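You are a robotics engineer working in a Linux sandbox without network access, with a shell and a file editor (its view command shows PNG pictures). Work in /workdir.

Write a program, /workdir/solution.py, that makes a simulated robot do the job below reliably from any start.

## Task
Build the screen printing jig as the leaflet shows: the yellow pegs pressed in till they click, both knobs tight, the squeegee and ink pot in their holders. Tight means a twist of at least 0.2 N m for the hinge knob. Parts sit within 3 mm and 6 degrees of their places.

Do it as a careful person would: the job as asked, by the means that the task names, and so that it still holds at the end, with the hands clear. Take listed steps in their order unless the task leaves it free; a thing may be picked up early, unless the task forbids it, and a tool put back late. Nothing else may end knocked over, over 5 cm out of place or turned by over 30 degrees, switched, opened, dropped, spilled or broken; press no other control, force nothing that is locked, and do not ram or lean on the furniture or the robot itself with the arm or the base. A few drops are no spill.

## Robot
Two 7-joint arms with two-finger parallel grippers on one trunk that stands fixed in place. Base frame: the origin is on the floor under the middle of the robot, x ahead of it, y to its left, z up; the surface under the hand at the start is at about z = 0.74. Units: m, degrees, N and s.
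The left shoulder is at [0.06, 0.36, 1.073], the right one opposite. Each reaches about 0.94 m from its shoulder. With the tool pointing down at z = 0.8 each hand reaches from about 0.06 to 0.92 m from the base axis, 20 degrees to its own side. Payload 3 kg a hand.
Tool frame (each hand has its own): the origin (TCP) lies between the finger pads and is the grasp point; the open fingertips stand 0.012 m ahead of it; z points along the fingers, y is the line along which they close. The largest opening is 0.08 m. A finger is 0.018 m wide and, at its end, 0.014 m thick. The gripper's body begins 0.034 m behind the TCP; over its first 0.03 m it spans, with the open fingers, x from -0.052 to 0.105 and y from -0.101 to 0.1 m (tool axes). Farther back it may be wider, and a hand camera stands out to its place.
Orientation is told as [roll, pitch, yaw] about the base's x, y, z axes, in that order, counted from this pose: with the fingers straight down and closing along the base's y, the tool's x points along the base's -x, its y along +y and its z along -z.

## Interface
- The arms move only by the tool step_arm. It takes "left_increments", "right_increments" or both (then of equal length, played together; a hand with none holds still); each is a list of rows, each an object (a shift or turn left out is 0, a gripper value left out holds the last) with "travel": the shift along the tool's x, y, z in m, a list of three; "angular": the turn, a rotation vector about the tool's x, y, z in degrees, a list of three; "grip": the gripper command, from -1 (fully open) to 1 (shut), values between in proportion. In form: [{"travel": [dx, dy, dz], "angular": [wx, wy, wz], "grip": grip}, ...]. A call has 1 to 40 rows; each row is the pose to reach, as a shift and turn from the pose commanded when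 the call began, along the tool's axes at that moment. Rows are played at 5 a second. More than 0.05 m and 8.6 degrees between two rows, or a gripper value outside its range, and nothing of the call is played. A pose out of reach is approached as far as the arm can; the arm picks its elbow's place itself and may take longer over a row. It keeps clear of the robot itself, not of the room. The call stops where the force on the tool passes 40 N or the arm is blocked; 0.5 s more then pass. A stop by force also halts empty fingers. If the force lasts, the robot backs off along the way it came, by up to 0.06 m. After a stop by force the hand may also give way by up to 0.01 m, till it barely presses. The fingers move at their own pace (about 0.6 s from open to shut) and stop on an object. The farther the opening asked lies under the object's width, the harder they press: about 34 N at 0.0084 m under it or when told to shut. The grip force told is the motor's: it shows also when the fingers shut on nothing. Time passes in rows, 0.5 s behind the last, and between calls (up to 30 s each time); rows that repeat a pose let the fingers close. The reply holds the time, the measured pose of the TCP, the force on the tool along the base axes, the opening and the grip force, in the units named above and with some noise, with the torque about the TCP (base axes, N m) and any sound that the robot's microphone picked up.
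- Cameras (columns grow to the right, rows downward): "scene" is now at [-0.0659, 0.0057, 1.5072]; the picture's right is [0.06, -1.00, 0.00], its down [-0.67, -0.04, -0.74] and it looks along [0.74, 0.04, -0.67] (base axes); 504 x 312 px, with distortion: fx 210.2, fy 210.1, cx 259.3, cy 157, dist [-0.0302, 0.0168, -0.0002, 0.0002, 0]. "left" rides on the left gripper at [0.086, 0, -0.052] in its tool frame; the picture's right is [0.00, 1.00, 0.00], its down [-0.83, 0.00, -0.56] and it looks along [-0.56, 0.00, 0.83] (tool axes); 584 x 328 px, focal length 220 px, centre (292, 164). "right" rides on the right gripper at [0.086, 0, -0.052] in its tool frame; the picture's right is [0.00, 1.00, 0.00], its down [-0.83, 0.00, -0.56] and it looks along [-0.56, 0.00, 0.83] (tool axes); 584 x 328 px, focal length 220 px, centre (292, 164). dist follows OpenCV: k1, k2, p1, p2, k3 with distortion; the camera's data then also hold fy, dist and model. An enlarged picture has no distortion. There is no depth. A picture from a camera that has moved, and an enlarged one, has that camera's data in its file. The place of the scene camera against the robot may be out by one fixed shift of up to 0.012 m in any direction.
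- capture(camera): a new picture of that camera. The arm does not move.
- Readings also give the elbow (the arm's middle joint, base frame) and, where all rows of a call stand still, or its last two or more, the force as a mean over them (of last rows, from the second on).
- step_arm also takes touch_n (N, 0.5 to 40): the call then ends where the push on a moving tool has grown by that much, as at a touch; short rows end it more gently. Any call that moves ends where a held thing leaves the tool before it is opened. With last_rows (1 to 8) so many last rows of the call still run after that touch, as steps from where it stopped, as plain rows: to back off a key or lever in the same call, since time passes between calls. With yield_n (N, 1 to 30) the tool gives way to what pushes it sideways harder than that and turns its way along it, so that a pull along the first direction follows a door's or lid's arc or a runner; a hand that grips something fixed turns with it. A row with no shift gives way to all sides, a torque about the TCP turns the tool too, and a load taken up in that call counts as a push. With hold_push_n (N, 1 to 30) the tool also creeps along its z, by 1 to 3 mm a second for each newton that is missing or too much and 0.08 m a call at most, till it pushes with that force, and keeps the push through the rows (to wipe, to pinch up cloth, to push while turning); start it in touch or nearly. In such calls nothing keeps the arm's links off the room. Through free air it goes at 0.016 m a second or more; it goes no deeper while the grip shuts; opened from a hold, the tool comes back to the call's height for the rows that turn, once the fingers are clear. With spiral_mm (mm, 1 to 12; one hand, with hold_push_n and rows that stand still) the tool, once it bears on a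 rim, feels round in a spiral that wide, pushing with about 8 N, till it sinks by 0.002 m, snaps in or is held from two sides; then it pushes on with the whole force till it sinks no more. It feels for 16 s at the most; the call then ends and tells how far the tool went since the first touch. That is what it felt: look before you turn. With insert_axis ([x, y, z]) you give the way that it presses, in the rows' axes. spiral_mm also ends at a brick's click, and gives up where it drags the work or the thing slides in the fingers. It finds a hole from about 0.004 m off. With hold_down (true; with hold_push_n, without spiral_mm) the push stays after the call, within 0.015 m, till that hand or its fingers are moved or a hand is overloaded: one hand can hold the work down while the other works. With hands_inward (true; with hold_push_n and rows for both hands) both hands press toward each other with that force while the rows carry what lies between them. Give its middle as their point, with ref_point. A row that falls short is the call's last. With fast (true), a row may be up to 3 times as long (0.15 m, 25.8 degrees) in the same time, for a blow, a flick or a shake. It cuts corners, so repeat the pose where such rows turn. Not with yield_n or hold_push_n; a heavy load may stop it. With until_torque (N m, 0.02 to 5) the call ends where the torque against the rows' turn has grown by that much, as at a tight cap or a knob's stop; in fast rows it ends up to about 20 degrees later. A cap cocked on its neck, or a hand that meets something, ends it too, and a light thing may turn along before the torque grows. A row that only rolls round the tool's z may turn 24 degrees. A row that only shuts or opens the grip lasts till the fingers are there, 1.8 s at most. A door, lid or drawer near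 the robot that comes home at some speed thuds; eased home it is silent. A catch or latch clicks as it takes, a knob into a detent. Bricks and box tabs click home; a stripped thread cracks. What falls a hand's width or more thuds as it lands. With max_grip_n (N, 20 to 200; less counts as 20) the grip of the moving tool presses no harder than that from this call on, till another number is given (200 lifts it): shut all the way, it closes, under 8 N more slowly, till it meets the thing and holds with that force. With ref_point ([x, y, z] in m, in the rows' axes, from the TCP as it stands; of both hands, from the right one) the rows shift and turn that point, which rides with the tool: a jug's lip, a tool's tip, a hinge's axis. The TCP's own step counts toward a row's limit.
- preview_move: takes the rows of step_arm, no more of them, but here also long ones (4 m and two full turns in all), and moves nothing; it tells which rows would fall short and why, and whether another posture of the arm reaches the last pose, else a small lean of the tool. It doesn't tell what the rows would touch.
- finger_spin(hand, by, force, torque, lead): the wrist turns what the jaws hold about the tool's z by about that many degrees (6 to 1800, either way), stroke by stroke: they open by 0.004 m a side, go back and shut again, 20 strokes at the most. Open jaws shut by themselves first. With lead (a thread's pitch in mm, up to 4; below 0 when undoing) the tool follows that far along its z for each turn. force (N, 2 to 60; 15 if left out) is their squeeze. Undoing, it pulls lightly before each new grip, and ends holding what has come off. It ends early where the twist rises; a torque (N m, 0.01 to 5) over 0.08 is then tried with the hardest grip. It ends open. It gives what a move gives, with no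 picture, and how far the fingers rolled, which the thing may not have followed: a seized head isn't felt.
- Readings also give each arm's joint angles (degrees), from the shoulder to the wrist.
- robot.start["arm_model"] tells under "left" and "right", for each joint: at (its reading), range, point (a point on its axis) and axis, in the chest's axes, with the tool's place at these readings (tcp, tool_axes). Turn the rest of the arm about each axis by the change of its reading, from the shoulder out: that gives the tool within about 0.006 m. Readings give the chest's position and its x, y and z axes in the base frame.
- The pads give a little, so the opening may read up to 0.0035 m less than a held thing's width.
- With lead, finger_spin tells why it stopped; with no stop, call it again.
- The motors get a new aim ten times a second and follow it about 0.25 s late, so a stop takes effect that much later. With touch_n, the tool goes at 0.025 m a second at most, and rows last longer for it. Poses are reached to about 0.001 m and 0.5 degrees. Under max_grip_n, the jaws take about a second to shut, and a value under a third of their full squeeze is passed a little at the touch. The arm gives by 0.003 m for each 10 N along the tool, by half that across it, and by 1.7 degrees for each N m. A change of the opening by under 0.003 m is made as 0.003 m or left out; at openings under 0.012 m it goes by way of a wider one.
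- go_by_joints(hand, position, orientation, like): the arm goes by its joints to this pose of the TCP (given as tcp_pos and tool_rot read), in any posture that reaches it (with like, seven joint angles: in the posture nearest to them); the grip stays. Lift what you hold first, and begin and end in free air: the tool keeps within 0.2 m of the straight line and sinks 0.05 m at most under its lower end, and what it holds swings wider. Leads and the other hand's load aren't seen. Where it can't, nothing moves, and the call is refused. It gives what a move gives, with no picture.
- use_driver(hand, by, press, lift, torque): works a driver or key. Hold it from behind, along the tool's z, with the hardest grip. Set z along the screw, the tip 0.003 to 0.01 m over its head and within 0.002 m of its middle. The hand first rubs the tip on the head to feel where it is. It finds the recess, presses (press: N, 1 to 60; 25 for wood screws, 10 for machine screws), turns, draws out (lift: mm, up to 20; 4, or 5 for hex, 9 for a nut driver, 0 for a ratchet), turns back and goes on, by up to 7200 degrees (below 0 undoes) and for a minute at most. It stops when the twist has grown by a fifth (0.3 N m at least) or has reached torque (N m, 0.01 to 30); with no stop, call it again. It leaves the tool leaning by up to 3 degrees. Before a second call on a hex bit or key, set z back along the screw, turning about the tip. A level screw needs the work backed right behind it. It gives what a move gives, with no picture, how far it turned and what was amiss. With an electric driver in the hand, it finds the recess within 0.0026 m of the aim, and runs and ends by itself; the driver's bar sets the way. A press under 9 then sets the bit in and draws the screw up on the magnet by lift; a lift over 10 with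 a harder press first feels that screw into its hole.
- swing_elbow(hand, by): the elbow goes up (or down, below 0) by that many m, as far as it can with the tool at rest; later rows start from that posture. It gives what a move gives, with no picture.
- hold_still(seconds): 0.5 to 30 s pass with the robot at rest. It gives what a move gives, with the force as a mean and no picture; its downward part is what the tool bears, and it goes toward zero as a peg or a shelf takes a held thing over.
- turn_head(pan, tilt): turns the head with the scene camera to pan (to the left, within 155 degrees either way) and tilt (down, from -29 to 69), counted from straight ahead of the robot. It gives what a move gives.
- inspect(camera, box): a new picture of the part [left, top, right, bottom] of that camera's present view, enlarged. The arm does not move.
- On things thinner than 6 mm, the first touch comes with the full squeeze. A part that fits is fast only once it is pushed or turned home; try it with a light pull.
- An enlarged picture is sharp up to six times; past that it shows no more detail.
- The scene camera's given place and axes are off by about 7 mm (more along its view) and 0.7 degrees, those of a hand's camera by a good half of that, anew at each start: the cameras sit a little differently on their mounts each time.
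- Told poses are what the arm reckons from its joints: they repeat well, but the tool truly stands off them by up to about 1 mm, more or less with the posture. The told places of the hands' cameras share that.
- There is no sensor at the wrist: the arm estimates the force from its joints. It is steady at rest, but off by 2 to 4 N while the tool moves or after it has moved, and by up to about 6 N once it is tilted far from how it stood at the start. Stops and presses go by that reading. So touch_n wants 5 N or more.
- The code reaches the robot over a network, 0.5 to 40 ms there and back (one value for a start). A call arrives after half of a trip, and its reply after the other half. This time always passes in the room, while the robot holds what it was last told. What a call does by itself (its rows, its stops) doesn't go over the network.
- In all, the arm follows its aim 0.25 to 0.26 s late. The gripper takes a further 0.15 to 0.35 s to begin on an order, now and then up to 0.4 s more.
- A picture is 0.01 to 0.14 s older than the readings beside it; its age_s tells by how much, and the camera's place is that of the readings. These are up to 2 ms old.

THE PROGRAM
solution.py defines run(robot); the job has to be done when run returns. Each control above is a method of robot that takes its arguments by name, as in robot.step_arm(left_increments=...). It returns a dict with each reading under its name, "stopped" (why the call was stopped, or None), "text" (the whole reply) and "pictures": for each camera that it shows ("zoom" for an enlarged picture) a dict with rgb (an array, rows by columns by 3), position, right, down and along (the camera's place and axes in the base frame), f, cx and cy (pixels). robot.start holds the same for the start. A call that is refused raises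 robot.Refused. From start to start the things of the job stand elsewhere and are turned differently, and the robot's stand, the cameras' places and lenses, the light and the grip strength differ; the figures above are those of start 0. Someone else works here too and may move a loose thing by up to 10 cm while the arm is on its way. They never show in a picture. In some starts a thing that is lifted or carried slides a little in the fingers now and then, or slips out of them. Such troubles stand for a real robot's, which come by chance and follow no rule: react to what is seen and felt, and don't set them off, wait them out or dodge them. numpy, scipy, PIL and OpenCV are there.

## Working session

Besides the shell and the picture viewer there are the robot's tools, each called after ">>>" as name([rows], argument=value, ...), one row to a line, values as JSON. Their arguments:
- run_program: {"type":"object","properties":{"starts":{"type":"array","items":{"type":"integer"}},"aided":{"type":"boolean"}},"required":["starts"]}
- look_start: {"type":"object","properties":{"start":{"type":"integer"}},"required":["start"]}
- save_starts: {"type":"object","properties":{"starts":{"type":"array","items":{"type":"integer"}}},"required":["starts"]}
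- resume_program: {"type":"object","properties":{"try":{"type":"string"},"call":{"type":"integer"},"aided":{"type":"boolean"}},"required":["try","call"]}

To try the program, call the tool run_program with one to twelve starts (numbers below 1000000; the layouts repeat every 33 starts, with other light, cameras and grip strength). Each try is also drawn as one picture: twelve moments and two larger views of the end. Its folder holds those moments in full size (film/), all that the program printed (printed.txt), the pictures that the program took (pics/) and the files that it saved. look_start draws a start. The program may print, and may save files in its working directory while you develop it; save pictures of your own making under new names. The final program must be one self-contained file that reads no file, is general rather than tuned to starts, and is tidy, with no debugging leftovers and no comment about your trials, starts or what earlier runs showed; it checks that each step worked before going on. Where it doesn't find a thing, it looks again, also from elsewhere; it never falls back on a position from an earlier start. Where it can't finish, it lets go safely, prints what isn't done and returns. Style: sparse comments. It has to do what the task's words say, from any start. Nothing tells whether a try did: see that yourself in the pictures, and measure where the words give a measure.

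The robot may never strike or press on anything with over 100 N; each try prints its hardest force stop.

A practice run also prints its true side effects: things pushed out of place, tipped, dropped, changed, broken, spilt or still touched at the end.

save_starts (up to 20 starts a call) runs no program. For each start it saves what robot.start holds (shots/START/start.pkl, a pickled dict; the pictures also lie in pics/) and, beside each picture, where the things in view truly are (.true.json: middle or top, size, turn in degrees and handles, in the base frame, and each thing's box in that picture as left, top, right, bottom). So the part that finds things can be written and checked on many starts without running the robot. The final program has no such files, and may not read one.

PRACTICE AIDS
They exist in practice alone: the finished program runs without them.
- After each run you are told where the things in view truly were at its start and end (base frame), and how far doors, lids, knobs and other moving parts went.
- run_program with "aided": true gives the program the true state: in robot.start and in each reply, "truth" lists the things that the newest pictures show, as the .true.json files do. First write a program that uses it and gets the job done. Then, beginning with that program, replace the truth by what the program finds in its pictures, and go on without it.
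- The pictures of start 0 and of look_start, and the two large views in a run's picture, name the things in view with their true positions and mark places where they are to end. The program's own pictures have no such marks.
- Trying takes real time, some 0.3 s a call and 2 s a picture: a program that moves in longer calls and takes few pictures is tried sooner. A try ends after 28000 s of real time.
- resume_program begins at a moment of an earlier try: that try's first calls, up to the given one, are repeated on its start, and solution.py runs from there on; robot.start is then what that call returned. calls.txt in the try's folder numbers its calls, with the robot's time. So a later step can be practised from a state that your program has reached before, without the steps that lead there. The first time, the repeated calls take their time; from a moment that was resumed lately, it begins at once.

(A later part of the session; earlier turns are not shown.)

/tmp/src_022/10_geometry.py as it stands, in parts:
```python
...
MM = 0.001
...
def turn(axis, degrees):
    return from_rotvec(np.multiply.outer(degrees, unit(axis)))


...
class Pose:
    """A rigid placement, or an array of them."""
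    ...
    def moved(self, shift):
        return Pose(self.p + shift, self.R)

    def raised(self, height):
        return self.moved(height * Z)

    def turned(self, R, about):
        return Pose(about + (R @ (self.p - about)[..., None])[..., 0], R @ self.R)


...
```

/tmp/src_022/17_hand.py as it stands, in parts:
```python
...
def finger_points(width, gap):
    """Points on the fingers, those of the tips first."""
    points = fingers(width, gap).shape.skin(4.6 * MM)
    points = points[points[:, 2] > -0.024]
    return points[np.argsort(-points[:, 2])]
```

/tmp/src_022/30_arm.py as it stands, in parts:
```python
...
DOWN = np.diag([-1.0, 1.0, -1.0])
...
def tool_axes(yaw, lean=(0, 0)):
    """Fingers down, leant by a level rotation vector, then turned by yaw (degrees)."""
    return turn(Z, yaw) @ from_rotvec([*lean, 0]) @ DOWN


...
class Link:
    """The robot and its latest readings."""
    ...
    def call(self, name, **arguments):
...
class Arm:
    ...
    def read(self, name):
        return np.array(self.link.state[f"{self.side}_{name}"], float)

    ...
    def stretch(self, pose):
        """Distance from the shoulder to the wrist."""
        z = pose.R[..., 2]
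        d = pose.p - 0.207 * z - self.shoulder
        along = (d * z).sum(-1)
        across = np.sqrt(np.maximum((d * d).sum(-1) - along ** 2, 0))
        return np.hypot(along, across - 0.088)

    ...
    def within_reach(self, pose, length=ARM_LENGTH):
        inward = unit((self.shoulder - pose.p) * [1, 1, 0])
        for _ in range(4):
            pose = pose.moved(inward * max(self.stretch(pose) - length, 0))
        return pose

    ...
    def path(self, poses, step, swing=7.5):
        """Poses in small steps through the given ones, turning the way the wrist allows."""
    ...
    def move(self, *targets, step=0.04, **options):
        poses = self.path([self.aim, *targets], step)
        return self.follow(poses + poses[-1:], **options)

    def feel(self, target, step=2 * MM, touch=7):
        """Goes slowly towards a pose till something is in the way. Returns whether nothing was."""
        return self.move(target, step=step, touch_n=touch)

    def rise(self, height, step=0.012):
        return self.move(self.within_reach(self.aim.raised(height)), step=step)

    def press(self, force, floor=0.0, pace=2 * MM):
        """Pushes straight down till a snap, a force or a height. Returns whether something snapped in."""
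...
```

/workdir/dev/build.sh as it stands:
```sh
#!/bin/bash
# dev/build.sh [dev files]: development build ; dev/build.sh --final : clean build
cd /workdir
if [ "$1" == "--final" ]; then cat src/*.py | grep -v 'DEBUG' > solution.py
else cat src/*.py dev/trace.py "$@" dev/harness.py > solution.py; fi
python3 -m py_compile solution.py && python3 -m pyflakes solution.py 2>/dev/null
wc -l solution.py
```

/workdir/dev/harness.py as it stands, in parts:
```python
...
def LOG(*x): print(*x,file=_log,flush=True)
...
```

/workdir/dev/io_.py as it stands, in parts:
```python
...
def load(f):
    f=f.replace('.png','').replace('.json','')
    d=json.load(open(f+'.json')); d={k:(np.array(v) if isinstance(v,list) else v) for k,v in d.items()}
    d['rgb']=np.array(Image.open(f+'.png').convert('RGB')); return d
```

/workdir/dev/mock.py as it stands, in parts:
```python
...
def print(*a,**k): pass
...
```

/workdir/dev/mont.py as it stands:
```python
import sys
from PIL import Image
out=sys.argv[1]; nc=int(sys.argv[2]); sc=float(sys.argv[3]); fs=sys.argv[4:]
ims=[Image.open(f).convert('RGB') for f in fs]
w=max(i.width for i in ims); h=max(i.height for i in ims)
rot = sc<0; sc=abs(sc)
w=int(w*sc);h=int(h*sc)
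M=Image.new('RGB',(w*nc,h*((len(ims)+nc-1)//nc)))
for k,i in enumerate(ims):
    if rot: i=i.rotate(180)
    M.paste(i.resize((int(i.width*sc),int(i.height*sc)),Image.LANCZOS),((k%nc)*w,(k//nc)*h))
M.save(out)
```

```bash
cd /workdir && cat src/50_bench.py
```

```text
# ---------------------------------------------------------------- knowing the bench

class Bench:
    """The arms, and what they have seen on the table."""

    def __init__(self, robot):
        self.link = Link(robot)
        self.arms = [Arm(self.link, "right"), Arm(self.link, "left")]
        self.table, self.base = 0.74, None
        self.trays, self.furniture, self.loose, self.mishaps = {}, [], [], []
        self.mounted = {}  # seat: the part's kind and its pose on the base
        self.last_seen = {}  # kind: where a part that is missing was last
        self.clicked, self.pressed, self.tight = False, set(), set()

    def other(self, arm):
        return self.arms[arm is self.arms[0]]

    def nearer(self, point):
        return min(self.arms, key=lambda arm: norm(point - arm.shoulder))

    def jig(self, without=None):
        parts = [Thing(kind, self.base.pose @ pose) for seat, (kind, pose) in self.mounted.items() if seat is not without]
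        return [self.base] * bool(self.base) + parts

    def things(self, *without):
        return [thing for thing in self.jig() + list(self.trays.values()) + self.loose if thing not in without]

    def relief(self, *without):
        return Relief(self.things(*without) + self.furniture, self.table, self.mishaps)

    def park(self, arm):
        if norm(arm.aim.p - arm.rest) > 0.02:
            self.travel(arm, Pose(arm.rest, DOWN), alone=False)
        if arm.winding > 20:
            arm.unwind()

    def route(self, arm, target, opening):
        """Poses that take a hand over everything to a target, or to the nearest free pose above it."""
        relief = self.relief()
        points = np.vstack([BODY_POINTS, finger_points(round(max(arm.width, opening or 0), 3), 0),
                            arm.load.pose @ arm.load.kind.skin if arm.load else np.zeros((0, 3))])
        low = min(arm.aim.p[2], target.p[2])
        level = stack(arm.path([pose.raised(low - pose.p[2]) for pose in (arm.aim, target)], 0.01))
        cruise = low + max(0.022 - relief.clearance(level, points, 12).min(), 0)
        target = target.raised(max(0.008 - relief.clearance(stack([target]), points, 6)[0], 0))
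        corners = [arm.within_reach(pose.raised(cruise - pose.p[2])) for pose in (arm.aim, target) if pose.p[2] < cruise - 0.002]
        return arm.path([arm.aim, *[corner for corner in corners for _ in range(2)], target, target], 0.035)

    def travel(self, arm, target, opening=None, alone=True):
        if alone:
            self.park(self.other(arm))
        if arm.follow(self.route(arm, target, opening), opening):
            return
        if arm.fell_short:
            arm.rise(max(self.table + 0.25 - arm.aim.p[2], 0.01), 0.03)
            if arm.aim.p[2] > self.table + 0.15:
                arm.unwind()
                if arm.follow(self.route(arm, target, opening), opening):
                    return
        raise Setback(f"the {arm.side} arm was stopped on its way")

    def view_from(self, arm, point, radius, distance, side_on, slant, tiles=1):
        self.travel(arm, arm.vantage(point, distance, side_on, slant), WIDE_OPEN)
        return arm.look(point + circle(radius), tiles)

    def spot_base(self):
        """Roughly where the head camera sees the base."""
        for pan, tilt in ((None, None), (0, 45), (20, 45), (-20, 45), (0, 60)):
            if pan is not None:
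                self.link.call("turn_head", pan=pan, tilt=tilt)
            picture = self.link.call("capture", camera="scene")["pictures"]["scene"]
            hue, saturation, value = cv2.split(cv2.cvtColor(picture["rgb"] / np.float32(255), cv2.COLOR_RGB2HSV))
            v, u = np.nonzero((np.abs(hue - COLOURS[TEAL][0]) < 24) & (saturation > 0.43) & (value > 0.2))
            eye = camera_pose(picture)
            rays = np.c_[u - picture["cx"], v - picture["cy"], np.full(len(u), picture["f"])] @ eye.R.T
            points = eye.p + rays * (self.table + BASE_HEIGHT - eye.p[2]) / np.minimum(rays[:, 2:], -1)
            points = points[(np.abs(points[:, :2] - (0.7, 0)) < (0.3, 0.5)).all(1)]
            if len(points) > 300:
                return np.median(points, axis=0)
        raise Setback("the base is not to be seen")

    def find_base(self, swing):
        """Finds the base with both hand cameras, and calibrates them on it."""
        for arm in self.arms:
            self.park(arm)
        middle, views, felt = self.spot_base(), [], []
        for arm in self.arms:
            own = [self.view_from(arm, middle, 0.19, 0.27, side_on + swing, slant)
                   for side_on, slant in ((-70, 28), (0, 48), (70, 18), (165, 2))]
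            arm.balance, views = balance(own), views + own
        tries = (find([view], BASE, 1, self.table + 0.003, lambda p: norm(p - middle) < 0.08, []) for view in views[2:])
        self.base = next((found[0] for found in tries if found), None)
        if not self.base:
            raise Setback("the base is not recognised")
        self.base.pose = calibrate(views, self.base.pose, 20)
        for arm in self.arms[::-1]:
            felt += self.feel_base(arm)
        if felt:
            self.base.pose = calibrate(views, self.base.pose.raised(np.mean(felt) - self.base.pose.p[2]), 0.1)
        self.table = self.base.pose.p[2] - BASE_HEIGHT

    def feel_base(self, arm):
        """The height of the base's top by touch, if that is near what was seen."""
        spot = self.base.pose @ np.array([-0.02, 0, FINGER_LENGTH])
        tools = stack([Pose(spot, R) for R in turn(Z, np.arange(0, 360, 15)) @ DOWN])
        cost = arm.effort(tools) + self.relief().crowding(tools.raised(0.003), 0, (0,))
        if np.isinf(cost.min()):
            return []
        tool = tools[cost.argmin()]
        self.travel(arm, tool.raised(0.03), 0)
        touched = arm.feel(tool.raised(0.005), 4 * MM) and not arm.feel(tool.raised(-0.006), 0.6 * MM)
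        height = arm.pose.p[2] - FINGER_LENGTH
        arm.rise(0.04)
        return [height] if touched and abs(height - self.base.pose.p[2]) < 0.004 else []

    def survey(self, arm, swing):
        """Looks over a hand's tray and what lies on and around it."""
        side = arm.side
        level = self.base.pose.p[2] - BASE_HEIGHT + TRAY_HEIGHT
        guess = self.trays[side].pose if side in self.trays else flat(*self.base.pose.p[:2] + (0.01, 0.295 * arm.sign), level)
        aim = guess.p + (0.03, 0.02 * arm.sign, 0)
        views = [self.view_from(arm, aim, 0.24, 0.4, side_on + swing, slant, 2) for side_on, slant in ((170, 10), (55, 20), (-60, 22))]
        tray = locate(views, TRAYS[side], guess, spread_of((15, 15, 0.5), 0.1, 4), self.jig())
        if tray.score < 0.3:
            found = find(views, TRAYS[side], 1, self.table, lambda p: norm(p - guess.p) < 0.15, [])
            if not found:
                raise Setback(f"the {side} tray is not recognised")
            tray = found[0]
        self.trays[side] = Thing(tray.kind, flat(*tray.pose.p[:2], level, heading(tray.pose.R[:, 0])))
        if side == "left" and not self.furniture:
            rim = locate(views, BIN_RIM, flat(*guess.p[:2] + (0, 0.175), self.table + 0.06), spread_of((0.1, 10, 0.5), 0.01, 1))
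            behind = flat(tray.pose.p[0] + 0.16, self.base.pose.p[1], self.table)
            self.furniture = [Thing(BIN, rim.pose), Thing(BEHIND_TRAYS, behind)]
        return views, aim

    def stock_up(self, arm, swing):
        views, aim = self.survey(arm, swing)
        self.review(views, aim, 0.3)
        known = [thing.kind for thing in self.loose if self.side_of(thing) == arm.side]
        for kind in dict.fromkeys(STOCK[arm.side]):
            self.gather(views, kind, aim, 0.31, STOCK[arm.side].count(kind) - known.count(kind))

    def side_of(self, thing):
        return "left" if thing.middle[1] > self.base.pose.p[1] else "right"

    def missing(self, kind):
        here = [thing.kind for thing in self.things()] + [arm.load.kind for arm in self.arms if arm.load]
        return len(STEPS[kind]) - here.count(kind)

    def gather(self, views, kind, centre, radius, most=3, levels=None):
        """Adds the parts of a kind that are missing, where the views show them near a point."""
        def allowed(points):
            return (norm((points - centre)[:, :2]) < radius) & (points[:, 0] < back)

        back, found = max(tray.corners[:, 0].max() for tray in self.trays.values()) + 0.02, []
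        for level in levels or [self.table + TRAY_HEIGHT]:
            count = min(self.missing(kind), most - len(found))
            if count > 0:
                new = find(views, kind, count, level, allowed, self.things())
                self.loose, found = self.loose + new, found + new
        if found and not self.missing(kind):
            self.last_seen.pop(kind, None)

    def review(self, views, centre, radius):
        """Checks the loose parts near a point against new views, and looks for those that have gone."""
        gone = []
        for thing in [thing for thing in self.loose if norm(thing.middle - centre) < radius]:
            others = self.things(thing)
            if sum(s.share for s in sightings(views, thing.kind, thing.pose, others)) > 0.8:
                seen = refine(views, thing.kind, thing.pose, spread_of(1.5, 2, 3), others)
                if seen.score < 0.35:
                    self.loose.remove(thing)
                    self.last_seen[thing.kind] = thing.middle
                    gone.append(thing.kind)
        for kind in gone:
            self.gather(views, kind, centre, radius + 0.1, 1)

    def levels(self, point):
        """The heights that a part near a point may rest at."""
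        levels = [self.table + TRAY_HEIGHT]
        if np.abs(self.base.pose.inv() @ point)[:2].max() < 0.16:
            levels += [self.base.pose.p[2] + 0.01 * k for k in range(1 + 2 * bool(self.mounted))][::2]
        return levels

    def examine(self, thing):
        """Looks closely from two sides, or from four if in doubt. Returns the part as it now lies, if it is still about."""
        def wrist_turn(side_on):
            return abs(arm.twist(arm.vantage(middle, 0.2, side_on, 25)) - arm.twist(arm.aim))

        arm, middle, kind, views = self.nearer(thing.middle), thing.middle, thing.kind, []
        if arm.winding > 50:
            self.park(arm)
        for side_ons, slant in (((-50, 50), 40 if kind is SQUEEGEE else 25), ((0, 110), 38)):
            for side_on in sorted(side_ons, key=wrist_turn):
                views.append(self.view_from(arm, middle, kind.radius + 0.045, 0.17 + kind.radius * 0.7, side_on, slant))
            found = find(views, kind, 1, thing.corners[:, 2].min(), lambda p: norm((p - middle)[:, :2]) < 0.05,
                         self.things(thing), [thing.pose])
            if found and found[0].score > 0.57 and not thing.tries:
                break
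        self.loose.remove(thing)
        self.loose += found
        self.review(views, middle, kind.radius + 0.07)
        if not found or found[0] not in self.loose:
            return None
        found[0].tries = thing.tries
        return self.at_rest(views, found[0])

    def at_rest(self, views, thing):
        """Makes a fit more exact where the part seems to lie flat on something known."""
        def gaps(pose):
            points = pose @ kind.skin
            return points[:, 2].min() - relief.height(points[points[:, 2] < points[:, 2].min() + MM])

        kind, up, relief = thing.kind, thing.pose.R[2], self.relief(thing)
        if kind.period == 0 and abs(up[2]) < 0.5:
            face = unit(up * (1, 1, 0))
        else:
            face = np.sign(up) * (np.abs(up) == np.abs(up).max())
        top = thing.pose @ (kind.middle + face * np.ptp(kind.corners @ face) / 2)
        pose = thing.pose.turned(align(thing.pose.R @ face, Z), top)
        gap = gaps(pose).min()
        pose, doubt = (pose.raised(-gap), 0.3) if abs(gap) < 2.5 * MM else (pose, 3)
        level = refine(views, kind, pose, spread_of((3, 3, doubt), 0.3, 5), self.things(thing))
        sunk = ramp(np.median(gaps(thing.pose)), -MM, -3 * MM)
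        if angle(up, face) < 25 and level.evidence > (0.93 - 0.25 * sunk) * thing.evidence:
            thing.pose, thing.score = level.pose, min(thing.score, level.score)
        return thing

    def search(self, kind, near=None):
        """Looks for a missing part: around a point first, then over the trays, the base and the rest of the table."""
        def sweep(point, swing):
            arm = self.nearer(point)
            point = np.r_[point[:2], self.table]
            views = [self.view_from(arm, point, 0.2, 0.33, side_on + swing, slant, 2) for side_on, slant in ((150, 10), (40, 24))]
            self.review(views, point, 0.2)
            self.gather(views, kind, point, 0.24, 1, self.levels(point))

        middle = np.mean([tray.pose.p for tray in self.trays.values()], axis=0)
        spots = middle + grid((-0.06, 0.16), (-0.5, -0.25, 0, 0.3), 0)
        spots = [near] * (near is not None) + sorted(spots, key=lambda spot: norm(spot - (middle if near is None else near)))
        wanted = self.missing(kind) - 1
        for swing in (0, -90):
            for spot in spots:
                if self.missing(kind) > wanted:
                    sweep(spot, swing)
        if self.missing(kind) > wanted:
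            raise Setback(f"a {kind.name} is nowhere to be seen")

    def follow_base(self, views, others=()):
        """Brings the base's pose up to date."""
        def hiding(pose):
            return [Thing(kind, pose @ own) for kind, own in self.mounted.values()] + self.loose + list(others)

        def fit(pose):
            return refine(views, BASE, pose, spread_of((3, 3, 0.1), 0.02, 2), hiding(pose))

        before = self.base.pose
        if sum(s.share for s in sightings(views, BASE, before, hiding(before))) < 0.3:
            return
        seen = fit(before)
        for shift, spin, doubt in ((8, 4, 0.6), (40, 12, 0.45)):
            if seen.score < doubt:
                moved = fit(locate(views, BASE, before, spread_of((shift, shift, 0.1), 0.02, spin), hiding(before)).pose)
                seen = moved if moved.score > seen.score + 0.05 else seen
        if seen.score < 0.4:
            raise Setback("the base is not where it was")
        self.base.pose = flat(*seen.pose.p[:2], before.p[2], heading(seen.pose.R[:, 0]))

    def look_at_base(self, arm):
        views = [self.view_from(arm, self.base.pose.p, 0.19, 0.28, 60, 18)]
        try:
            self.follow_base(views)
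        except Setback:
            self.park(arm)
            middle = self.spot_base()
            views = [self.view_from(arm, middle, 0.22, 0.33, side_on, 15) for side_on in (150, 40)]
            for found in find(views, BASE, 1, self.table + 0.003, lambda p: norm(p - middle) < 0.1, []):
                self.base.pose = flat(*found.pose.p[:2], self.base.pose.p[2], heading(found.pose.R[:, 0]))
            self.follow_base(views)

    def look_in_hand(self, arm, views, others=()):
        """Brings the held part's pose in the fingers up to date."""
        kind, tool, expected = arm.load.kind, arm.pose, arm.held.pose
        if sum(s.share for s in sightings(views, kind, expected, others)) < 0.3:
            return

        def spread(shift, slide, swing):
            modes = spread_of((shift, 0.4, shift), 0.7, 0.7, tool.R)
            modes[4] = swing * np.r_[np.radians(np.cross(tool.R[:, 1], expected @ kind.middle - tool.p)), tool.R[:, 1]]
            return np.linalg.cholesky(modes.T @ modes + np.diag([0, 0, slide * MM, 0, 0, 0]) ** 2).T

        def between_pads(pose):
            return (np.abs((tool.inv() @ pose @ kind.skin)[:, ::2] - (0, PAD_MIDDLE)) < PAD_HALF).all(1).any()

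        seen = refine(views, kind, expected, spread(0.4, 1.5, 1.5), others)
        for doubt, slip in ((0.85, spread(1.5, 4, 1.5)), (0.62, spread(2, 5, 10)), (0.48, spread(5, 8, 30))):
            if seen.score < doubt:
                slipped = locate(views, kind, expected, slip, others)
                better = slipped.evidence > 1.15 * seen.evidence + 1 and slipped.score > max(seen.score + 0.05, 0.5)
                if better and between_pads(slipped.pose):
                    seen = slipped
        if seen.score < 0.3:
            raise Setback(f"the {kind.name} is not seen in the fingers")
        arm.load.pose = tool.inv() @ seen.pose
```

```bash
cd /workdir && cat src/15_parts.py src/17_hand.py
```

```text
# ---------------------------------------------------------------- the things of the job (mm)

YELLOW, RED, ORANGE, BRASS, STEEL, BLACK, DARK, WHITE, BLUE, GREEN, PURPLE, TEAL, WOOD = range(13)
MIRRORING = (BRASS, STEEL)
UPRIGHT, ON_SIDE, OVERTURNED = turn(X, np.array([0, 90, 180]))
BASE_HEIGHT = 15 * MM
TRAY_HEIGHT = 8.3 * MM
TRAY_TO_EDGE = 215 * MM  # from a tray's middle to the table's near edge
SAFE_OVERHANG = 17 * MM  # the base's feet are then still on the table


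class Kind:
    """A shape with its symmetry about z (0: round), the ways it can lie, the rolls about x that look alike,
    and its pinches: closing axis, middle along that axis, width and cost."""

    def __init__(self, name, shape, period=360, lies=(UPRIGHT,), twins=(), pinches=()):
        self.name, self.shape, self.period, self.lies, self.twins, self.pinches = name, shape, period, lies, twins, pinches
        self.corners = np.vstack(list(shape.hulls()))
        self.middle = (self.corners.min(0) + self.corners.max(0)) / 2
        self.radius = norm(self.corners - self.middle).max()
        self.tolerance = max(self.radius / 14, MM)
        self.colours = set(shape.colours[:1]) | set(shape.colours) - {BLACK, DARK, STEEL}
        self.likenesses = spins(np.arange(0, 360, period or 22.5))

    @cached_property
    def core(self):
        inside = grid(*np.linspace(self.corners.min(0), self.corners.max(0), 15)[1:-1].T)
        return inside[self.shape.holds(inside, 0)]

    @cached_property
    def skin(self):
        return self.shape.skin(max(self.radius / 14, 3 * MM))


class Thing:
    def __init__(self, kind, pose, score=1.0, evidence=0.0):
        self.kind, self.pose, self.score, self.evidence = kind, pose, score, evidence
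        self.tries = 0  # at picking it up

    @property
    def middle(self):
        return self.pose @ self.kind.middle

    @property
    def corners(self):
        return self.pose @ self.kind.corners


class Seat:
    """Where a part belongs on the base, and from how far above that it has to come straight down."""

    def __init__(self, x, y, z, entry, yaw=0):
        self.pose, self.entry = flat(x * MM, y * MM, z * MM, yaw), entry * MM
        self.drop = min(0.4 * self.entry, 6 * MM)  # from this high it may be let go


def add_slot(shape, x, y, colour):
    for side in (-1, 1):
        shape.box(x + side * np.array([3.75, 10.75]), (y - 41.7, y + 41.7), (0, 22), colour, weight=0.7)
        shape.box((x - 3.75, x + 3.75), y + side * np.array([36, 41.7]), (0, 22), weight=0.3)
    return shape


def base_shape():
    shape = Shape(5).box((-120, 120), (-115, 115), (-12, 0), weight=0.8).paint(TEAL, grid((-110, -35, 40, 110), (-60, 60, 105), 0))
    add_slot(shape, 105, 0, BLACK).paint(BLACK, circle(18.4, 8) + (-80, -91, 8))
    shape.rod((-80, -91, 0), (-80, -91, 8), 19.8, bevel=1, weight=0.6)
    for x, y in ((17, 36.5), (-63, 36.5), (-88.5, 0), (-108, 0)):
        shape.rim((x, y, 0), 3.45)
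    for x in (15, -60):
        shape.rod((x, 0, 0), (x, 0, 7.5), 3.9, weight=0)
    for y in (-85, 85):
        shape.rod((53, y, 0), (53, y, 35), 3, weight=0.3, ends=()).rod((97, y, 0), (97, y, 48), 3, weight=0.3, ends=())
    return shape


def stud_shape(radius, length, colour):
    return Shape(2).rod((0, 0, 0), (0, 0, 9), 3.5, colour, 1, ends=(-1,)).rod((0, 0, 9), (0, 0, 9 + length), radius, colour, 0.7)


def bar_shape(height, colour):
    shape = Shape()
    if colour == STEEL:
        shape.box((-33, 33), (-11, 11), (0, 11), weight=0.5).paint(STEEL, grid((-28, -12, 12, 28), (-6, 6), 0), -Z)
        shape.box((-33, -6.5), (-11, 11), (11, height), STEEL).box((6.5, 33), (-11, 11), (11, height), STEEL)
        for z, normal in ((0, -Z), (height, Z)):
            shape.paint(DARK, grid((-23, -21, 21, 23), (-1, 1), z), normal)
    else:
        shape.box((-33, 33), (-11, 11), (0, height), colour)
    for centre in grid((-22, 22), 0, (0, height)):
        shape.rim(centre, 3.5)
    return shape


def knob_shape():
    shape = Shape(2.5).rod((0, 0, 0), (0, 0, 7), 8, BLACK, ends=(-1,), weight=0.6).rod((0, 0, 7), (0, 0, 19), 14.2, BLACK, 1)
    return shape.rim((0, 0, 19), 3.3).rim((0, 0, 0), 3.3)


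def platen_shape():
    return Shape(4).box((-57, 57), (-28, 28), (0, 10), weight=0.5).box((-57, 57), (-28, 28), (10, 14), WHITE)


def screen_shape():
    shape = Shape(6).box((-176, -29), (-51, 51), (1, 2), weight=0).paint(PURPLE, grid((-160, -130, -75, -45), (-34, 34), 2))
    for xs in ((-190, -176), (-29, -15)):
        shape.box(xs, (-65, 65), (0, 16))
    for side in (-1, 1):
        shape.box((-176, -29), (51 * side, 65 * side), (0, 16)).box((-15, 7), (60 * side, 72 * side), (2, 13), weight=0.6)
    return shape.rod((0, -95, 7), (0, 95, 7), 4).paint(STEEL, grid(0, (-40, -20, 20, 40), 11))


def squeegee_shape():
    shape = Shape(3.5).box((-35, 35), (-3, 3), (0, 20), GREEN, 1.2).box((-36, 36), (-9, 9), (19.8, 55), WOOD, 4.1)
    return shape.paint(WOOD, grid((-24, -12, 0, 12, 24), (-2, 2), 55))


def pot_shape():
    shape = Shape().rod((0, 0, 0), (0, 0, 32), 16, bevel=1, ends=(-1,)).rod((0, 0, 32), (0, 0, 44), 16.5, WHITE, 1)
    return shape.paint(BLUE, circle(16) + 4 * Z, circle(1)).paint(BLUE, circle(9, 8), -Z)


def tray_shape(rests, rack):
    shape = Shape(5).box((-164.7, 164.7), (-144.7, 144.7), (-8.3, 0)).paint(WOOD, grid((-150, -60, 60, 150), (-130, 0, 130), 0))
    for x, y, _ in grid((-140, -91), rests, 0):
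        shape.box((x - 2.5, x + 2.5), (y - 13.3, y + 13.3), (0, 8))
    if rack:
        add_slot(shape.box((-33, -7), (-58, 128), (0, 12)), 70, 60, None)
        for y in (-40, 10, 60, 110):
            shape.rim((-20, y, 12), 4)
    return shape


def leaflet_room():
    shape = Shape(99)
    for k in range(9):
        shape.box((17 * k, 200), (-340, 340), (0, 30 * k + 30))
    return shape


def bar_pinches(height):
    return (Y, 0, 22, 0), (X, 0, 66, 0.7), (Z, height / 2, height, 0.5)


def stud_pinches(radius, length):
    return (Y, 0, 2 * radius, 0), (Y, 0, 7, 0.2), (Z, (9 + length) / 2, 9 + length, 0.5)


ANY_WAY = UPRIGHT, ON_SIDE, OVERTURNED
BASE = Kind("base", base_shape())
PEG = Kind("peg", stud_shape(7, 15, YELLOW), 0, ANY_WAY, (180,), stud_pinches(7, 15))
BUMPER = Kind("bumper", stud_shape(8, 17, RED), 0, ANY_WAY, (180,), stud_pinches(8, 17))
PLATEN = Kind("platen", platen_shape(), 180, pinches=[(Y, 0, 56, 0)])
SHIM = Kind("shim", bar_shape(8, ORANGE), 180, ANY_WAY[:2], pinches=bar_pinches(8))
BLOCK = Kind("block", bar_shape(22, STEEL), 180, ANY_WAY, (90, 180, 270), bar_pinches(22))
SCREEN = Kind("screen", screen_shape(), pinches=[(Y, 58, 14, 0), (Y, -58, 14, 0), (X, -22, 14, 0.3), (X, -183, 14, 0.5)])
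KEEPER = Kind("keeper", bar_shape(6, BRASS), 180, ANY_WAY[:2], pinches=bar_pinches(6))
KNOB = Kind("knob", knob_shape(), 0, ANY_WAY, (180,), [(Y, 0, 28, 0), (Y, 0, 16, 0.5), (Z, 9.5, 19, 0.5)])
POT = Kind("ink pot", pot_shape(), 0, ANY_WAY, (180,), [(Y, 0, 32.4, 0), (Z, 22, 44, 0.5)])
SQUEEGEE = Kind("squeegee", squeegee_shape(), 180, ANY_WAY, pinches=[(Y, 0, 18, 0), (X, 0, 72, 0.7)])
PARTS = SCREEN, PLATEN, POT, SHIM, KEEPER, PEG, BUMPER, KNOB, SQUEEGEE, BLOCK

TRAYS = {"left": Kind("tray", tray_shape((8, 114), False)), "right": Kind("tray", tray_shape((-56, 50), True))}
STOCK = {"left": [SCREEN, POT, SHIM, KEEPER, KNOB, BLOCK],
         "right": [PLATEN, SHIM, KEEPER, PEG, PEG, PEG, BUMPER, KNOB, SQUEEGEE, BLOCK]}
BIN_RIM = Kind("rim", Shape(8).box((-150, 150), (0, 4), (-1, 0)))
BIN = Kind("bin", Shape(99).box((-200, 320), (-2, 70), (-60, 1)).box((-200, 320), (70, 330), (-60, 60)))
BEHIND_TRAYS = Kind("leaflet", leaflet_room())

STEPS = {
    PEG: [Seat(17, 36.5, -9, 9), Seat(-63, 36.5, -9, 9), Seat(-88.5, 0, -9, 9)],
    BUMPER: [Seat(-108, 0, -9, 9)],
    PLATEN: [Seat(-22.5, 0, 0, 8)],
    SHIM: [Seat(75, y, 0, 48) for y in (-85, 85)],
    BLOCK: [Seat(75, y, 8, 40) for y in (-85, 85)],
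    SCREEN: [Seat(75, 0, 16, 11)],
    KEEPER: [Seat(75, y, 30, 18) for y in (-85, 85)],
    KNOB: [Seat(97, y, 42, 6) for y in (-85, 85)],
    POT: [Seat(-80, -91, 0, 8)],
    SQUEEGEE: [Seat(105, 0, 2, 20, 90)],
}
KNOB_TRAVEL, KNOB_TORQUE = 6 * MM, 0.35
PUSH_FITS, FIRM_PUSH, LIGHT_PUSH = (PEG, BUMPER), 31, 14
PINS = np.array([(15, 0, 0), (-60, 0, 0)]) * MM


# ---------------------------------------------------------------- the hand (tool frame, mm)

WIDE_OPEN = 0.08
FINGER_LENGTH = 12 * MM
PAD_MIDDLE, PAD_HALF = 3.3 * MM, 8.5 * MM


@lru_cache(maxsize=64)
def fingers(width, gap=0.0):
    """The room that the fingers sweep between a width and a gap more on each side."""
    shape = Shape(99)
    for side in (-1, 1):
        for inner, outer, zs in ((0, 14.5, (-5.5, 12)), (2, 20, (-14, -5.5)), (2, 26, (-35, -14))):
            shape.box((-9, 9), side * (width / MM / 2 + np.array([inner, outer + gap / MM])), zs, weight=0)
    return Kind("fingers", shape)


def body_shape():
    shape = Shape(99).box((-20, 20), (-101, 101), (-48, -34.5)).box((-30, 30), (-101, 101), (-100, -48))
    shape.box((-52, -30), (-16, 16), (-82, -45)).box((30, 74), (-25, 25), (-90, -58))
    for xs, z in (((74, 97), -49), ((97, 106), -54), ((106, 115), -64)):
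        shape.box(xs, (-25, 25), (-90, z))
    return shape


BODY = Kind("hand", body_shape())
BODY_POINTS = BODY.shape.skin(10 * MM)
BODY_POINTS = np.vstack([BODY_POINTS[BODY_POINTS[:, 2] > -0.085], *(circle(0.05) - z * Z for z in (0.12, 0.16, 0.2, 0.24))])


@lru_cache(maxsize=64)
def finger_points(width, gap):
    """Points on the fingers, those of the tips first."""
    points = fingers(width, gap).shape.skin(4.6 * MM)
    points = points[points[:, 2] > -0.024]
    return points[np.argsort(-points[:, 2])]
```

```bash
cd /workdir && cat dev/mock.py; cat dev/harness.py | head -70; tail -30 runs/023_start23/calls.txt | cut -c1-200
```

```text
"""Offline logic test: perfect vision, kinematic robot. usage: mock.py [-v] starts"""
import sys,time,pickle,glob,traceback,resource
for f in sorted(glob.glob('src/*.py')): exec(compile(open(f).read(),f,'exec'))
np.set_printoptions(precision=3,suppress=True,linewidth=200); cv2.setNumThreads(1)
cals=pickle.load(open('dev/cals.pkl','rb')); KINDS={k.name:k for k in PARTS}
VERB='-v' in sys.argv
class Mock:
    class Refused(Exception): pass
    def __init__(s):
        s.start=pickle.load(open('shots/0/start.pkl','rb')); s.t=0; s.obj={'left':0,'right':0}; s.job=None; s.notes=[]; s.n=0; s.skip=None; s.pressing=0
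        s.P={k:Pose(s.start[k+'_tcp_pos'],Rotation.from_euler('xyz',s.start[k+'_tool_rot'],degrees=True).as_matrix()@DOWN) for k in s.obj}; s.w={k:0.08 for k in s.obj}
    def reply(s,text=''):
        r={'stopped':None,'text':text,'time_s':s.t}; s.n+=1
        for k in s.obj:
            r[k+'_tcp_pos']=s.P[k].p; r[k+'_tool_rot']=Rotation.from_matrix(s.P[k].R@DOWN).as_euler('xyz',degrees=True); r[k+'_grip_width']=s.w[k]
            r[k+'_joint angles']=[-heading(s.P[k].p-(0.06,0.36 if k=='left' else -0.36,0)),0,0,0,0,0,0]; r[k+'_ft_force']=[0,0,0]; r[k+'_finger_force']=34
        return r
    def note(s,x):
        x=f'{x}@'+'<'.join(f.name for f in traceback.extract_stack()[::-1] if 'src/[56]'[:4] in f.filename and f.filename[4] in '56' and f.name not in('persist','step','build','mount_one','<lambda>'))[:40]
        if x not in s.notes: s.notes.append(x)
    def step_arm(s,**a):
        for k in s.obj:
            rows=a.get(k+'_increments')
            if not rows: continue
            assert 1<=len(rows)<=40; P0=last=s.P[k]; arm=s.job.arms[k=='left']
            for row in rows:
                P=P0@Pose(row.get('travel',[0,0,0]),from_rotvec(row.get('angular',[0,0,0]))); d=last.inv()@P
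                if norm(d.p)>0.05 or norm(rotvec(d.R))>8.6: raise s.Refused(f'row too long {norm(d.p)} {norm(rotvec(d.R))}')
                if 'grip' in row:
                    assert -1<=row['grip']<=1,row; o=(1-row['grip'])*0.04
                    if o>s.obj[k]+0.002: s.obj[k]=0
                    s.w[k]=max(o,s.obj[k])
                last=P; s.t+=0.2
                if arm.stretch(P)>0.7135: s.note(f'{k[0]} stretch')
                if abs(arm.twist(P))>163: s.note(f'{k[0]} twist')
                if not('touch_n' in a) and norm(d.p)>1e-4 and not s.skip and not s.pressing:
                    pts=P@np.vstack([BODY_POINTS[::2],finger_points(round(s.w[k],3),0)[::2]]); own=len(pts)
                    if arm.load: pts=np.vstack([pts,P@arm.load.pose@arm.load.kind.skin])
                    for t in s.job.things()+s.job.furniture:
                        if t.corners[:,2].max()>pts[:,2].min():
                            h=t.kind.shape.holds(t.pose.inv()@pts,-0.0022)
                            if h.any() and not(t.kind is BASE and s.obj[k]==0.0075): s.note(f'{k[0]} {"hand" if h[:own].any() else "load"} hits {t.kind.name}')
                    o='left' if k=='right' else 'right'
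                    if BODY.shape.holds(s.P[o].inv()@pts[:own],0.003).any(): s.note('hands touch')
            s.P[k]=last
        s.t+=0.5
        return s.reply('heard: snap' if a.get('hold_push_n',0)>20 else '')
    def go_by_joints(s,hand,position,orientation,like): s.P[hand]=Pose(position,DOWN); return s.reply()
    def preview_move(s,**a): return {'text':''}
    def finger_spin(s,**a): s.t+=150; return s.reply('torque asked')
def refine(views,kind,pose,*a,**k): return Thing(kind,pose,1.0,10)
Arm.press=lambda s,f,*a:f>20
Arm.look=lambda s,*a,**k:None
_sj=Arm.set_jaws
def _set(s,o):
    if o==0 and sys._getframe(1).f_code.co_name=='draw_base_near': s.link.robot.obj[s.side]=0.0075
    _sj(s,o)
Arm.set_jaws=_set
class M(Job):
    line=''
    def grip(s,arm,kind,pose,grasp,width): s.link.robot.obj[arm.side]=width-0.001; super().grip(arm,kind,pose,grasp,width)
    def look_in_hand(s,*a,**k): pass
    def follow_base(s,*a,**k): pass
    def review(s,*a,**k): pass
    def sits(s,*a,**k): return True
    def at_rest(s,views,t): return t
    def search(s,*a,**k): raise RuntimeError('search')
    def find_base(s,swing):
        s.base=Thing(BASE,Pose(*s.c['base']))
    def stock_up(s,arm,swing):
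        c=s.c; s.trays={k:Thing(TRAYS[k],Pose(*c[k+'t'])) for k in TRAYS}
        s.furniture=[Thing(BIN,Pose(*c['bin'])),Thing(BEHIND_TRAYS,flat(s.trays['left'].pose.p[0]+0.16,s.base.pose.p[1],0.74))]
        s.loose=[Thing(KINDS[n],Pose(p,R)) for n,p,R,q in s.found]
    def pick(s,t,p):
        s.line+=f' {t.kind.name[:4]}:{p.arm.side[0].upper()}{ {"seat":"","hand over":"H","set down":"D"}[p.route]}'+f'{p.cost:.0f}'*bool(p.cost>2.5)+f'w{p.width*1000:.0f}'*bool(p.cost>2.5); super().pick(t,p)
    def make_room(s,t,seat): s.line+=f' {t.kind.name[:4]}:ROOM'; super().make_room(t,seat)
    def push(s,*a): s.line+='(push)'; s.link.robot.skip=1; r=super().push(*a); s.link.robot.skip=0; return r
    def lay(s,arm,tool): arm.feel(tool); s.let_go(arm)
    def check(s): pass
    def roll(s,*a): s.line+='(roll)'; super().roll(*a)
    def recover(s): s.line+=' !'+str(sys.exc_info()[1])*(str(sys.exc_info()[1]) not in s.line[-60:]); super().recover()
    def draw_base_near(s,o):
        x=s.base.pose.p[0]; super().draw_base_near(o); s.line+=f' pull{1000*(x-s.base.pose.p[0]):.0f}'
def find(views,kind,count,level,allowed,others,hints=()): return [Thing(kind,hints[0])]
import builtins
print_=print
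def print(*a,**k): pass
if __name__=='__main__':
  for st in [int(a) for a in sys.argv[1:] if a!='-v']:
    r=Mock(); j=M(r); r.job=j; j.c=cals[st]; j.found=pickle.load(open(f'dev/found{st}.pkl','rb')); t0=time.time()
    try: j.build()
    except Exception as e: j.line+=' FAILED '+(str(e) if isinstance(e,Setback) and not VERB else traceback.format_exc()[-900:])
    print_(st,f'{r.t:.0f}s/{r.n}/cpu{time.time()-t0:.0f}/{resource.getrusage(0).ru_maxrss//1024}MB',j.line,r.notes or '',flush=True)


# ---- dev harness
import time as _time, re as _re, traceback as _tb
np.set_printoptions(precision=2,suppress=True,linewidth=200)
_log=open('log.txt','w')
def LOG(*x): print(*x,file=_log,flush=True)
def _short(t):
    for a,b in (('the force on the tool changed by as much as was asked','TOUCH'),("; the commanded pose now lies on the row's line, as far along as the tool got",'~line'),('; the commanded pose is now the measured one','~meas'),(' (right hand)',''),(' (left hand)',''),('tool went since the first touch','went'),('it sank and bears again, or is held from two sides','SANK')): t=t.replace(a,b)
    return t
class Spy:
    def __init__(s,robot): s._r=robot; s.start=robot.start; s.Refused=robot.Refused; s.n=0; s.truth=robot.start.get('truth')
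    def __getattr__(s,name):
        f=getattr(s._r,name)
        def g(**a):
            t0=_time.time()
            try: r=f(**a)
            except s.Refused as e:
                LOG('  REFUSED',name,e); raise
            s.n+=1; dt=_time.time()-t0
            if r.get('truth'): s.truth=r['truth']
            if name=='preview_move':
                LOG(f'  [{s.n}] preview',r['text'][:150].replace('\n',' ')); return r
            if name in('inspect','capture'):
                LOG(f'  [{s.n}] {name} {a.get("camera")} ({dt:.1f})'); return r
            sides=[k[:-11] for k in a if k.endswith('_increments')] or [a.get('hand','right')]
            opt={k:v for k,v in a.items() if not k.endswith('_increments') and k not in('insert_axis','like','orientation','position','hand')}
            extra=[l for l in r['text'].split('\n') if not _re.match(r'(time_s|left_|right_|chest|head|left joints|right joints|\w+ joints)',l)]
            for side in sides:
                rows=a.get(side+'_increments',[])
                LOG(f'  [{s.n}] t{r["time_s"]:.0f}({dt:.1f}) {side[0]} {name[:6]}{len(rows)}',opt or '',np.array(r[side+'_tcp_pos'])*1000,np.array(r[side+'_tool_rot']),'F',np.array(r[side+'_ft_force']),'T',np.array(r[side+'_torque']),'w%.1f'%(r[side+'_grip_width']*1000),'g%.0f'%r[side+'_finger_force'],'q'+','.join('%.0f'%q for q in r[side+'_joint angles']),_short(' | '.join(extra)))
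            return r
        return g
_run=run
def run(robot):
    t=_time.time()
    try: _run(Spy(robot))
    except Exception:
        LOG(_tb.format_exc()); print(_tb.format_exc().strip().split("\n")[-1][:200])
    LOG('real time',_time.time()-t)
349 620.1 s step_arm
350 620.1 s inspect
351 624.9 s step_arm
352 624.9 s inspect
353 628.7 s step_arm
354 629.5 s go_by_joints
355 632.8 s step_arm
356 632.8 s inspect
357 636.4 s step_arm
358 636.4 s inspect
359 641.2 s step_arm
360 641.2 s inspect
361 645.0 s step_arm
362 645.8 s go_by_joints
363 649.3 s step_arm
364 649.3 s inspect
365 652.9 s step_arm
366 652.9 s inspect
367 657.8 s step_arm
368 657.8 s inspect
369 661.7 s step_arm
370 662.4 s go_by_joints
371 665.8 s step_arm
372 665.8 s inspect
373 669.3 s step_arm
374 669.3 s inspect
375 674.2 s step_arm
376 674.2 s inspect
377 678.2 s step_arm
378 678.9 s go_by_joints
```

```bash
cd /workdir && python3 dev/mont.py /tmp/m.jpg 2 0.9 runs/023_start23/film/08_350s.png runs/023_start23/film/09_455s.png runs/023_start23/film/11_679s.png $(ls runs/023_start26/film/11_*.png); python3 -c "
from PIL import Image; print(Image.open('/tmp/m.jpg').size, Image.open('/workdir/runs/023_start23/film.png').size)"
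```

```text
(1152, 720) (1280, 1000)
```

View /tmp/m.jpg

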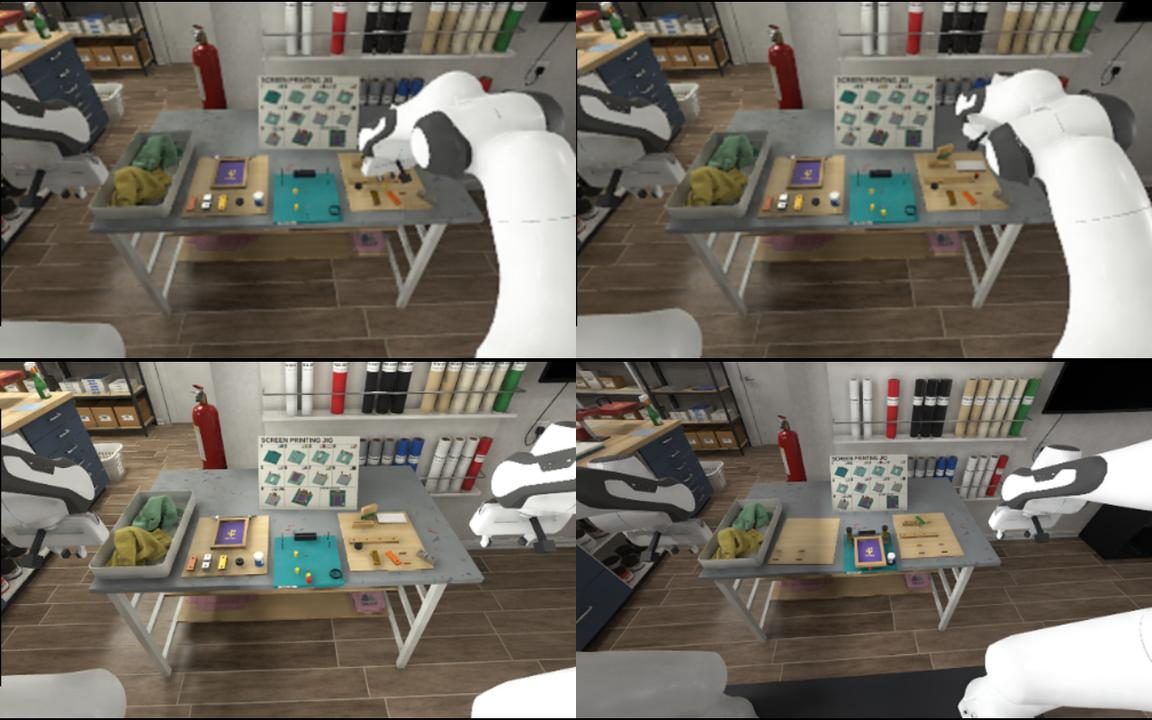

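```bash
cd /workdir && python3 - <<'E'
import glob,json,os,numpy as np
fs=sorted(glob.glob('runs/023_start23/pics/*.json'),key=lambda f:int(os.path.basename(f).split('_')[0]))
print(len(fs)); print(json.load(open(fs[-1])).keys())
for f in fs:
    d=json.load(open(f)); p=np.array(d['position']); a=np.array(d['along']); q=p+a*(0.75-p[2])/a[2]
    if q[1]<-0.25 and int(os.path.basename(f).split('_')[0])>40: print(os.path.basename(f)[:-5],np.round(q[:2],2),end=' ; ')
E
```

```text
113
dict_keys(['position', 'right', 'down', 'along', 'f', 'cx', 'cy', 'age_s'])
070_zoom [ 0.76 -0.35] ; 071_zoom [ 0.76 -0.35] ; 072_zoom [ 0.76 -0.35] ; 073_zoom [ 0.76 -0.35] ; 075_zoom [ 0.86 -0.31] ; 076_zoom [ 0.86 -0.31] ; 077_zoom [ 0.86 -0.31] ; 078_zoom [ 0.86 -0.31] ; 081_zoom [ 0.86 -0.42] ; 082_zoom [ 0.86 -0.42] ; 083_zoom [ 0.86 -0.42] ; 084_zoom [ 0.86 -0.42] ; 120_zoom [ 0.68 -0.46] ; 155_zoom [ 0.77 -0.41] ; 157_zoom [ 0.77 -0.46] ; 161_zoom [ 0.76 -0.46] ; 222_zoom [ 0.76 -0.31] ; 224_zoom [ 0.76 -0.37] ; 227_zoom [ 0.72 -0.35] ; 252_zoom [ 0.65 -0.25] ; 258_zoom [ 0.68 -0.47] ; 290_zoom [ 0.81 -0.38] ; 293_zoom [ 0.8  -0.44] ; 295_zoom [ 0.78 -0.42] ; 337_zoom [ 0.88 -0.38] ; 339_zoom [ 0.87 -0.44] ; 346_zoom [ 0.88 -0.38] ; 349_zoom [ 0.87 -0.44] ; 356_zoom [ 0.88 -0.38] ; 358_zoom [ 0.87 -0.44] ; 365_zoom [ 0.88 -0.38] ; 367_zoom [ 0.87 -0.44] ; 373_zoom [ 0.88 -0.38] ; 375_zoom [ 0.87 -0.44] ; 382_zoom [ 0.88 -0.38] ; 384_zoom [ 0.87 -0.44] ; 390_zoom [ 0.88 -0.38] ; 392_zoom [ 0.87 -0.44] ; 399_zoom [ 0.88 -0.38] ; 401_zoom [ 0.88 -0.44] ; 407_zoom [ 0.88 -0.38] ; 409_zoom [ 0.88 -0.44] ; 415_zoom [ 0.88 -0.38] ; 418_zoom [ 0.88 -0.44] ; 
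```

```bash
cd /workdir && P=runs/023_start23/pics; python3 dev/mont.py /tmp/m.jpg 2 0.8 $P/155_zoom.png $P/161_zoom.png $P/224_zoom.png $P/290_zoom.png $P/295_zoom.png $P/337_zoom.png
```

```text
(no output)
```

View /tmp/m.jpg

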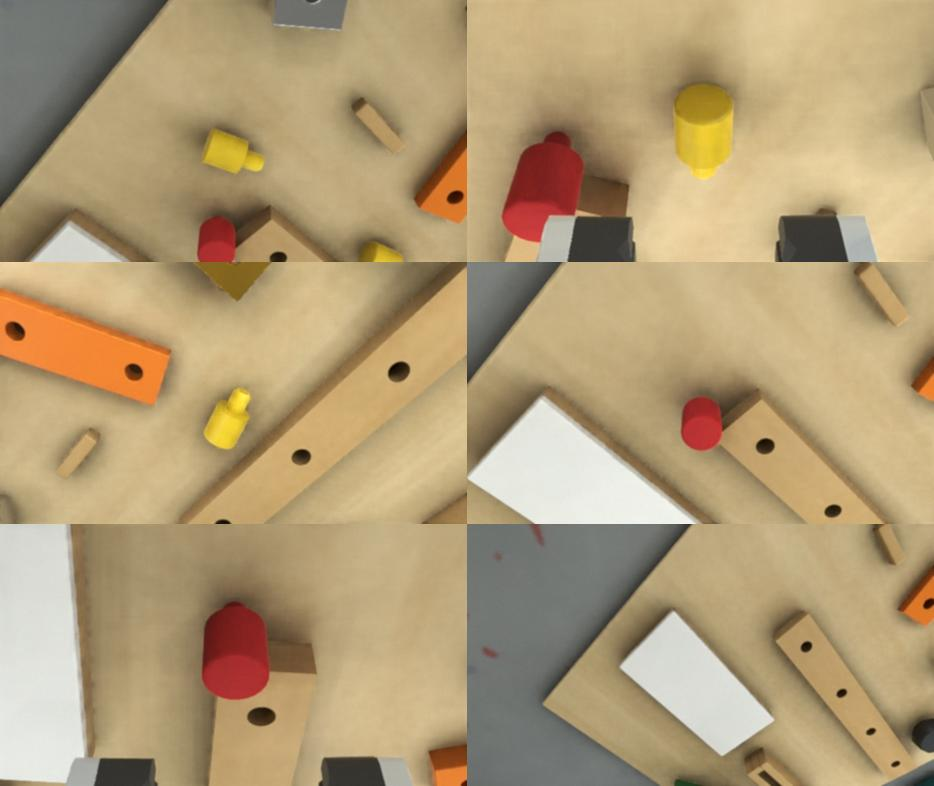

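```bash
cd /workdir && cat > dev/t_drag.py <<'E'

def run(robot):
    link=Link(robot); arm=Arm(link,'right')
    def where(name):
        r=link.call('capture',camera='right'); t=[x for x in r.get('truth',[]) if x['name']==name]
        if not t:
            r=link.call('capture',camera='scene'); t=[x for x in r.get('truth',[]) if x['name']==name]
        LOG('WHERE',[(np.round(np.array(x['centre'])*1000,1),{k:v for k,v in x.items() if 'turn' in k or 'yaw' in k}) for x in t]); return np.array(t[0]['centre'])
    def drag(name,top,off,lean,stroke,force,width=0,spin=0,yaw=0):
        c=where(name); R=tool_axes(yaw,(0,-lean))
        pts=finger_points(width,0)@R.T; low=pts[pts[:,2]<pts[:,2].min()+1e-4].mean(0)
        spot=np.r_[c[:2]+off,top]; tool=Pose(spot-low,R); LOG('TOOL z',R[:,2],arm.stretch(tool))
        arm.move(arm.within_reach(tool.raised(0.09)),opening=width)
        arm.move(tool.raised(0.03))
        arm.feel(tool.raised(0.005),3*MM); arm.feel(tool.raised(-0.004),0.6*MM,5)
        arm.press(force)
        a=arm.aim
        for k in (0.5,1):
            arm.move(a.turned(turn(Z,spin*k),spot).moved(k*np.r_[stroke,0]),step=3*MM)
        arm.rise(0.004,MM); arm.rise(0.08); where(name)
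    arm.move(Pose((0.7,-0.41,0.95),DOWN))
    drag('tag platen',0.7623,(-0.012,-0.03),28,(-0.02,0),6)
    drag('tag platen',0.7623,(0,-0.03),20,(0,-0.02),6)
    drag('tag platen',0.7623,(0,0),20,(0,0),6,0.03,-20)
    drag('tag platen',0.7623,(0,0),35,(-0.02,0),10)
E
dev/build.sh dev/t_drag.py; python3 - <<'E'
import json,glob
print(json.load(open(glob.glob('/workdir/shots/0/pics/*scene.true.json')[0]))[:2] if glob.glob('/workdir/shots/0/pics/*scene.true.json') else glob.glob('/workdir/shots/0/*/*'))
E
python3 -c "
import glob
for f in sorted(glob.glob('/workdir/src/*.py')): exec(open(f).read())
print(tool_axes(0,(0,-28))[:,2])"
```

```text
2532 solution.py
[ 0.46947156  0.         -0.88294759]Traceback (most recent call last):
  File "<stdin>", line 2, in <module>
KeyError: slice(None, 2, None)
```

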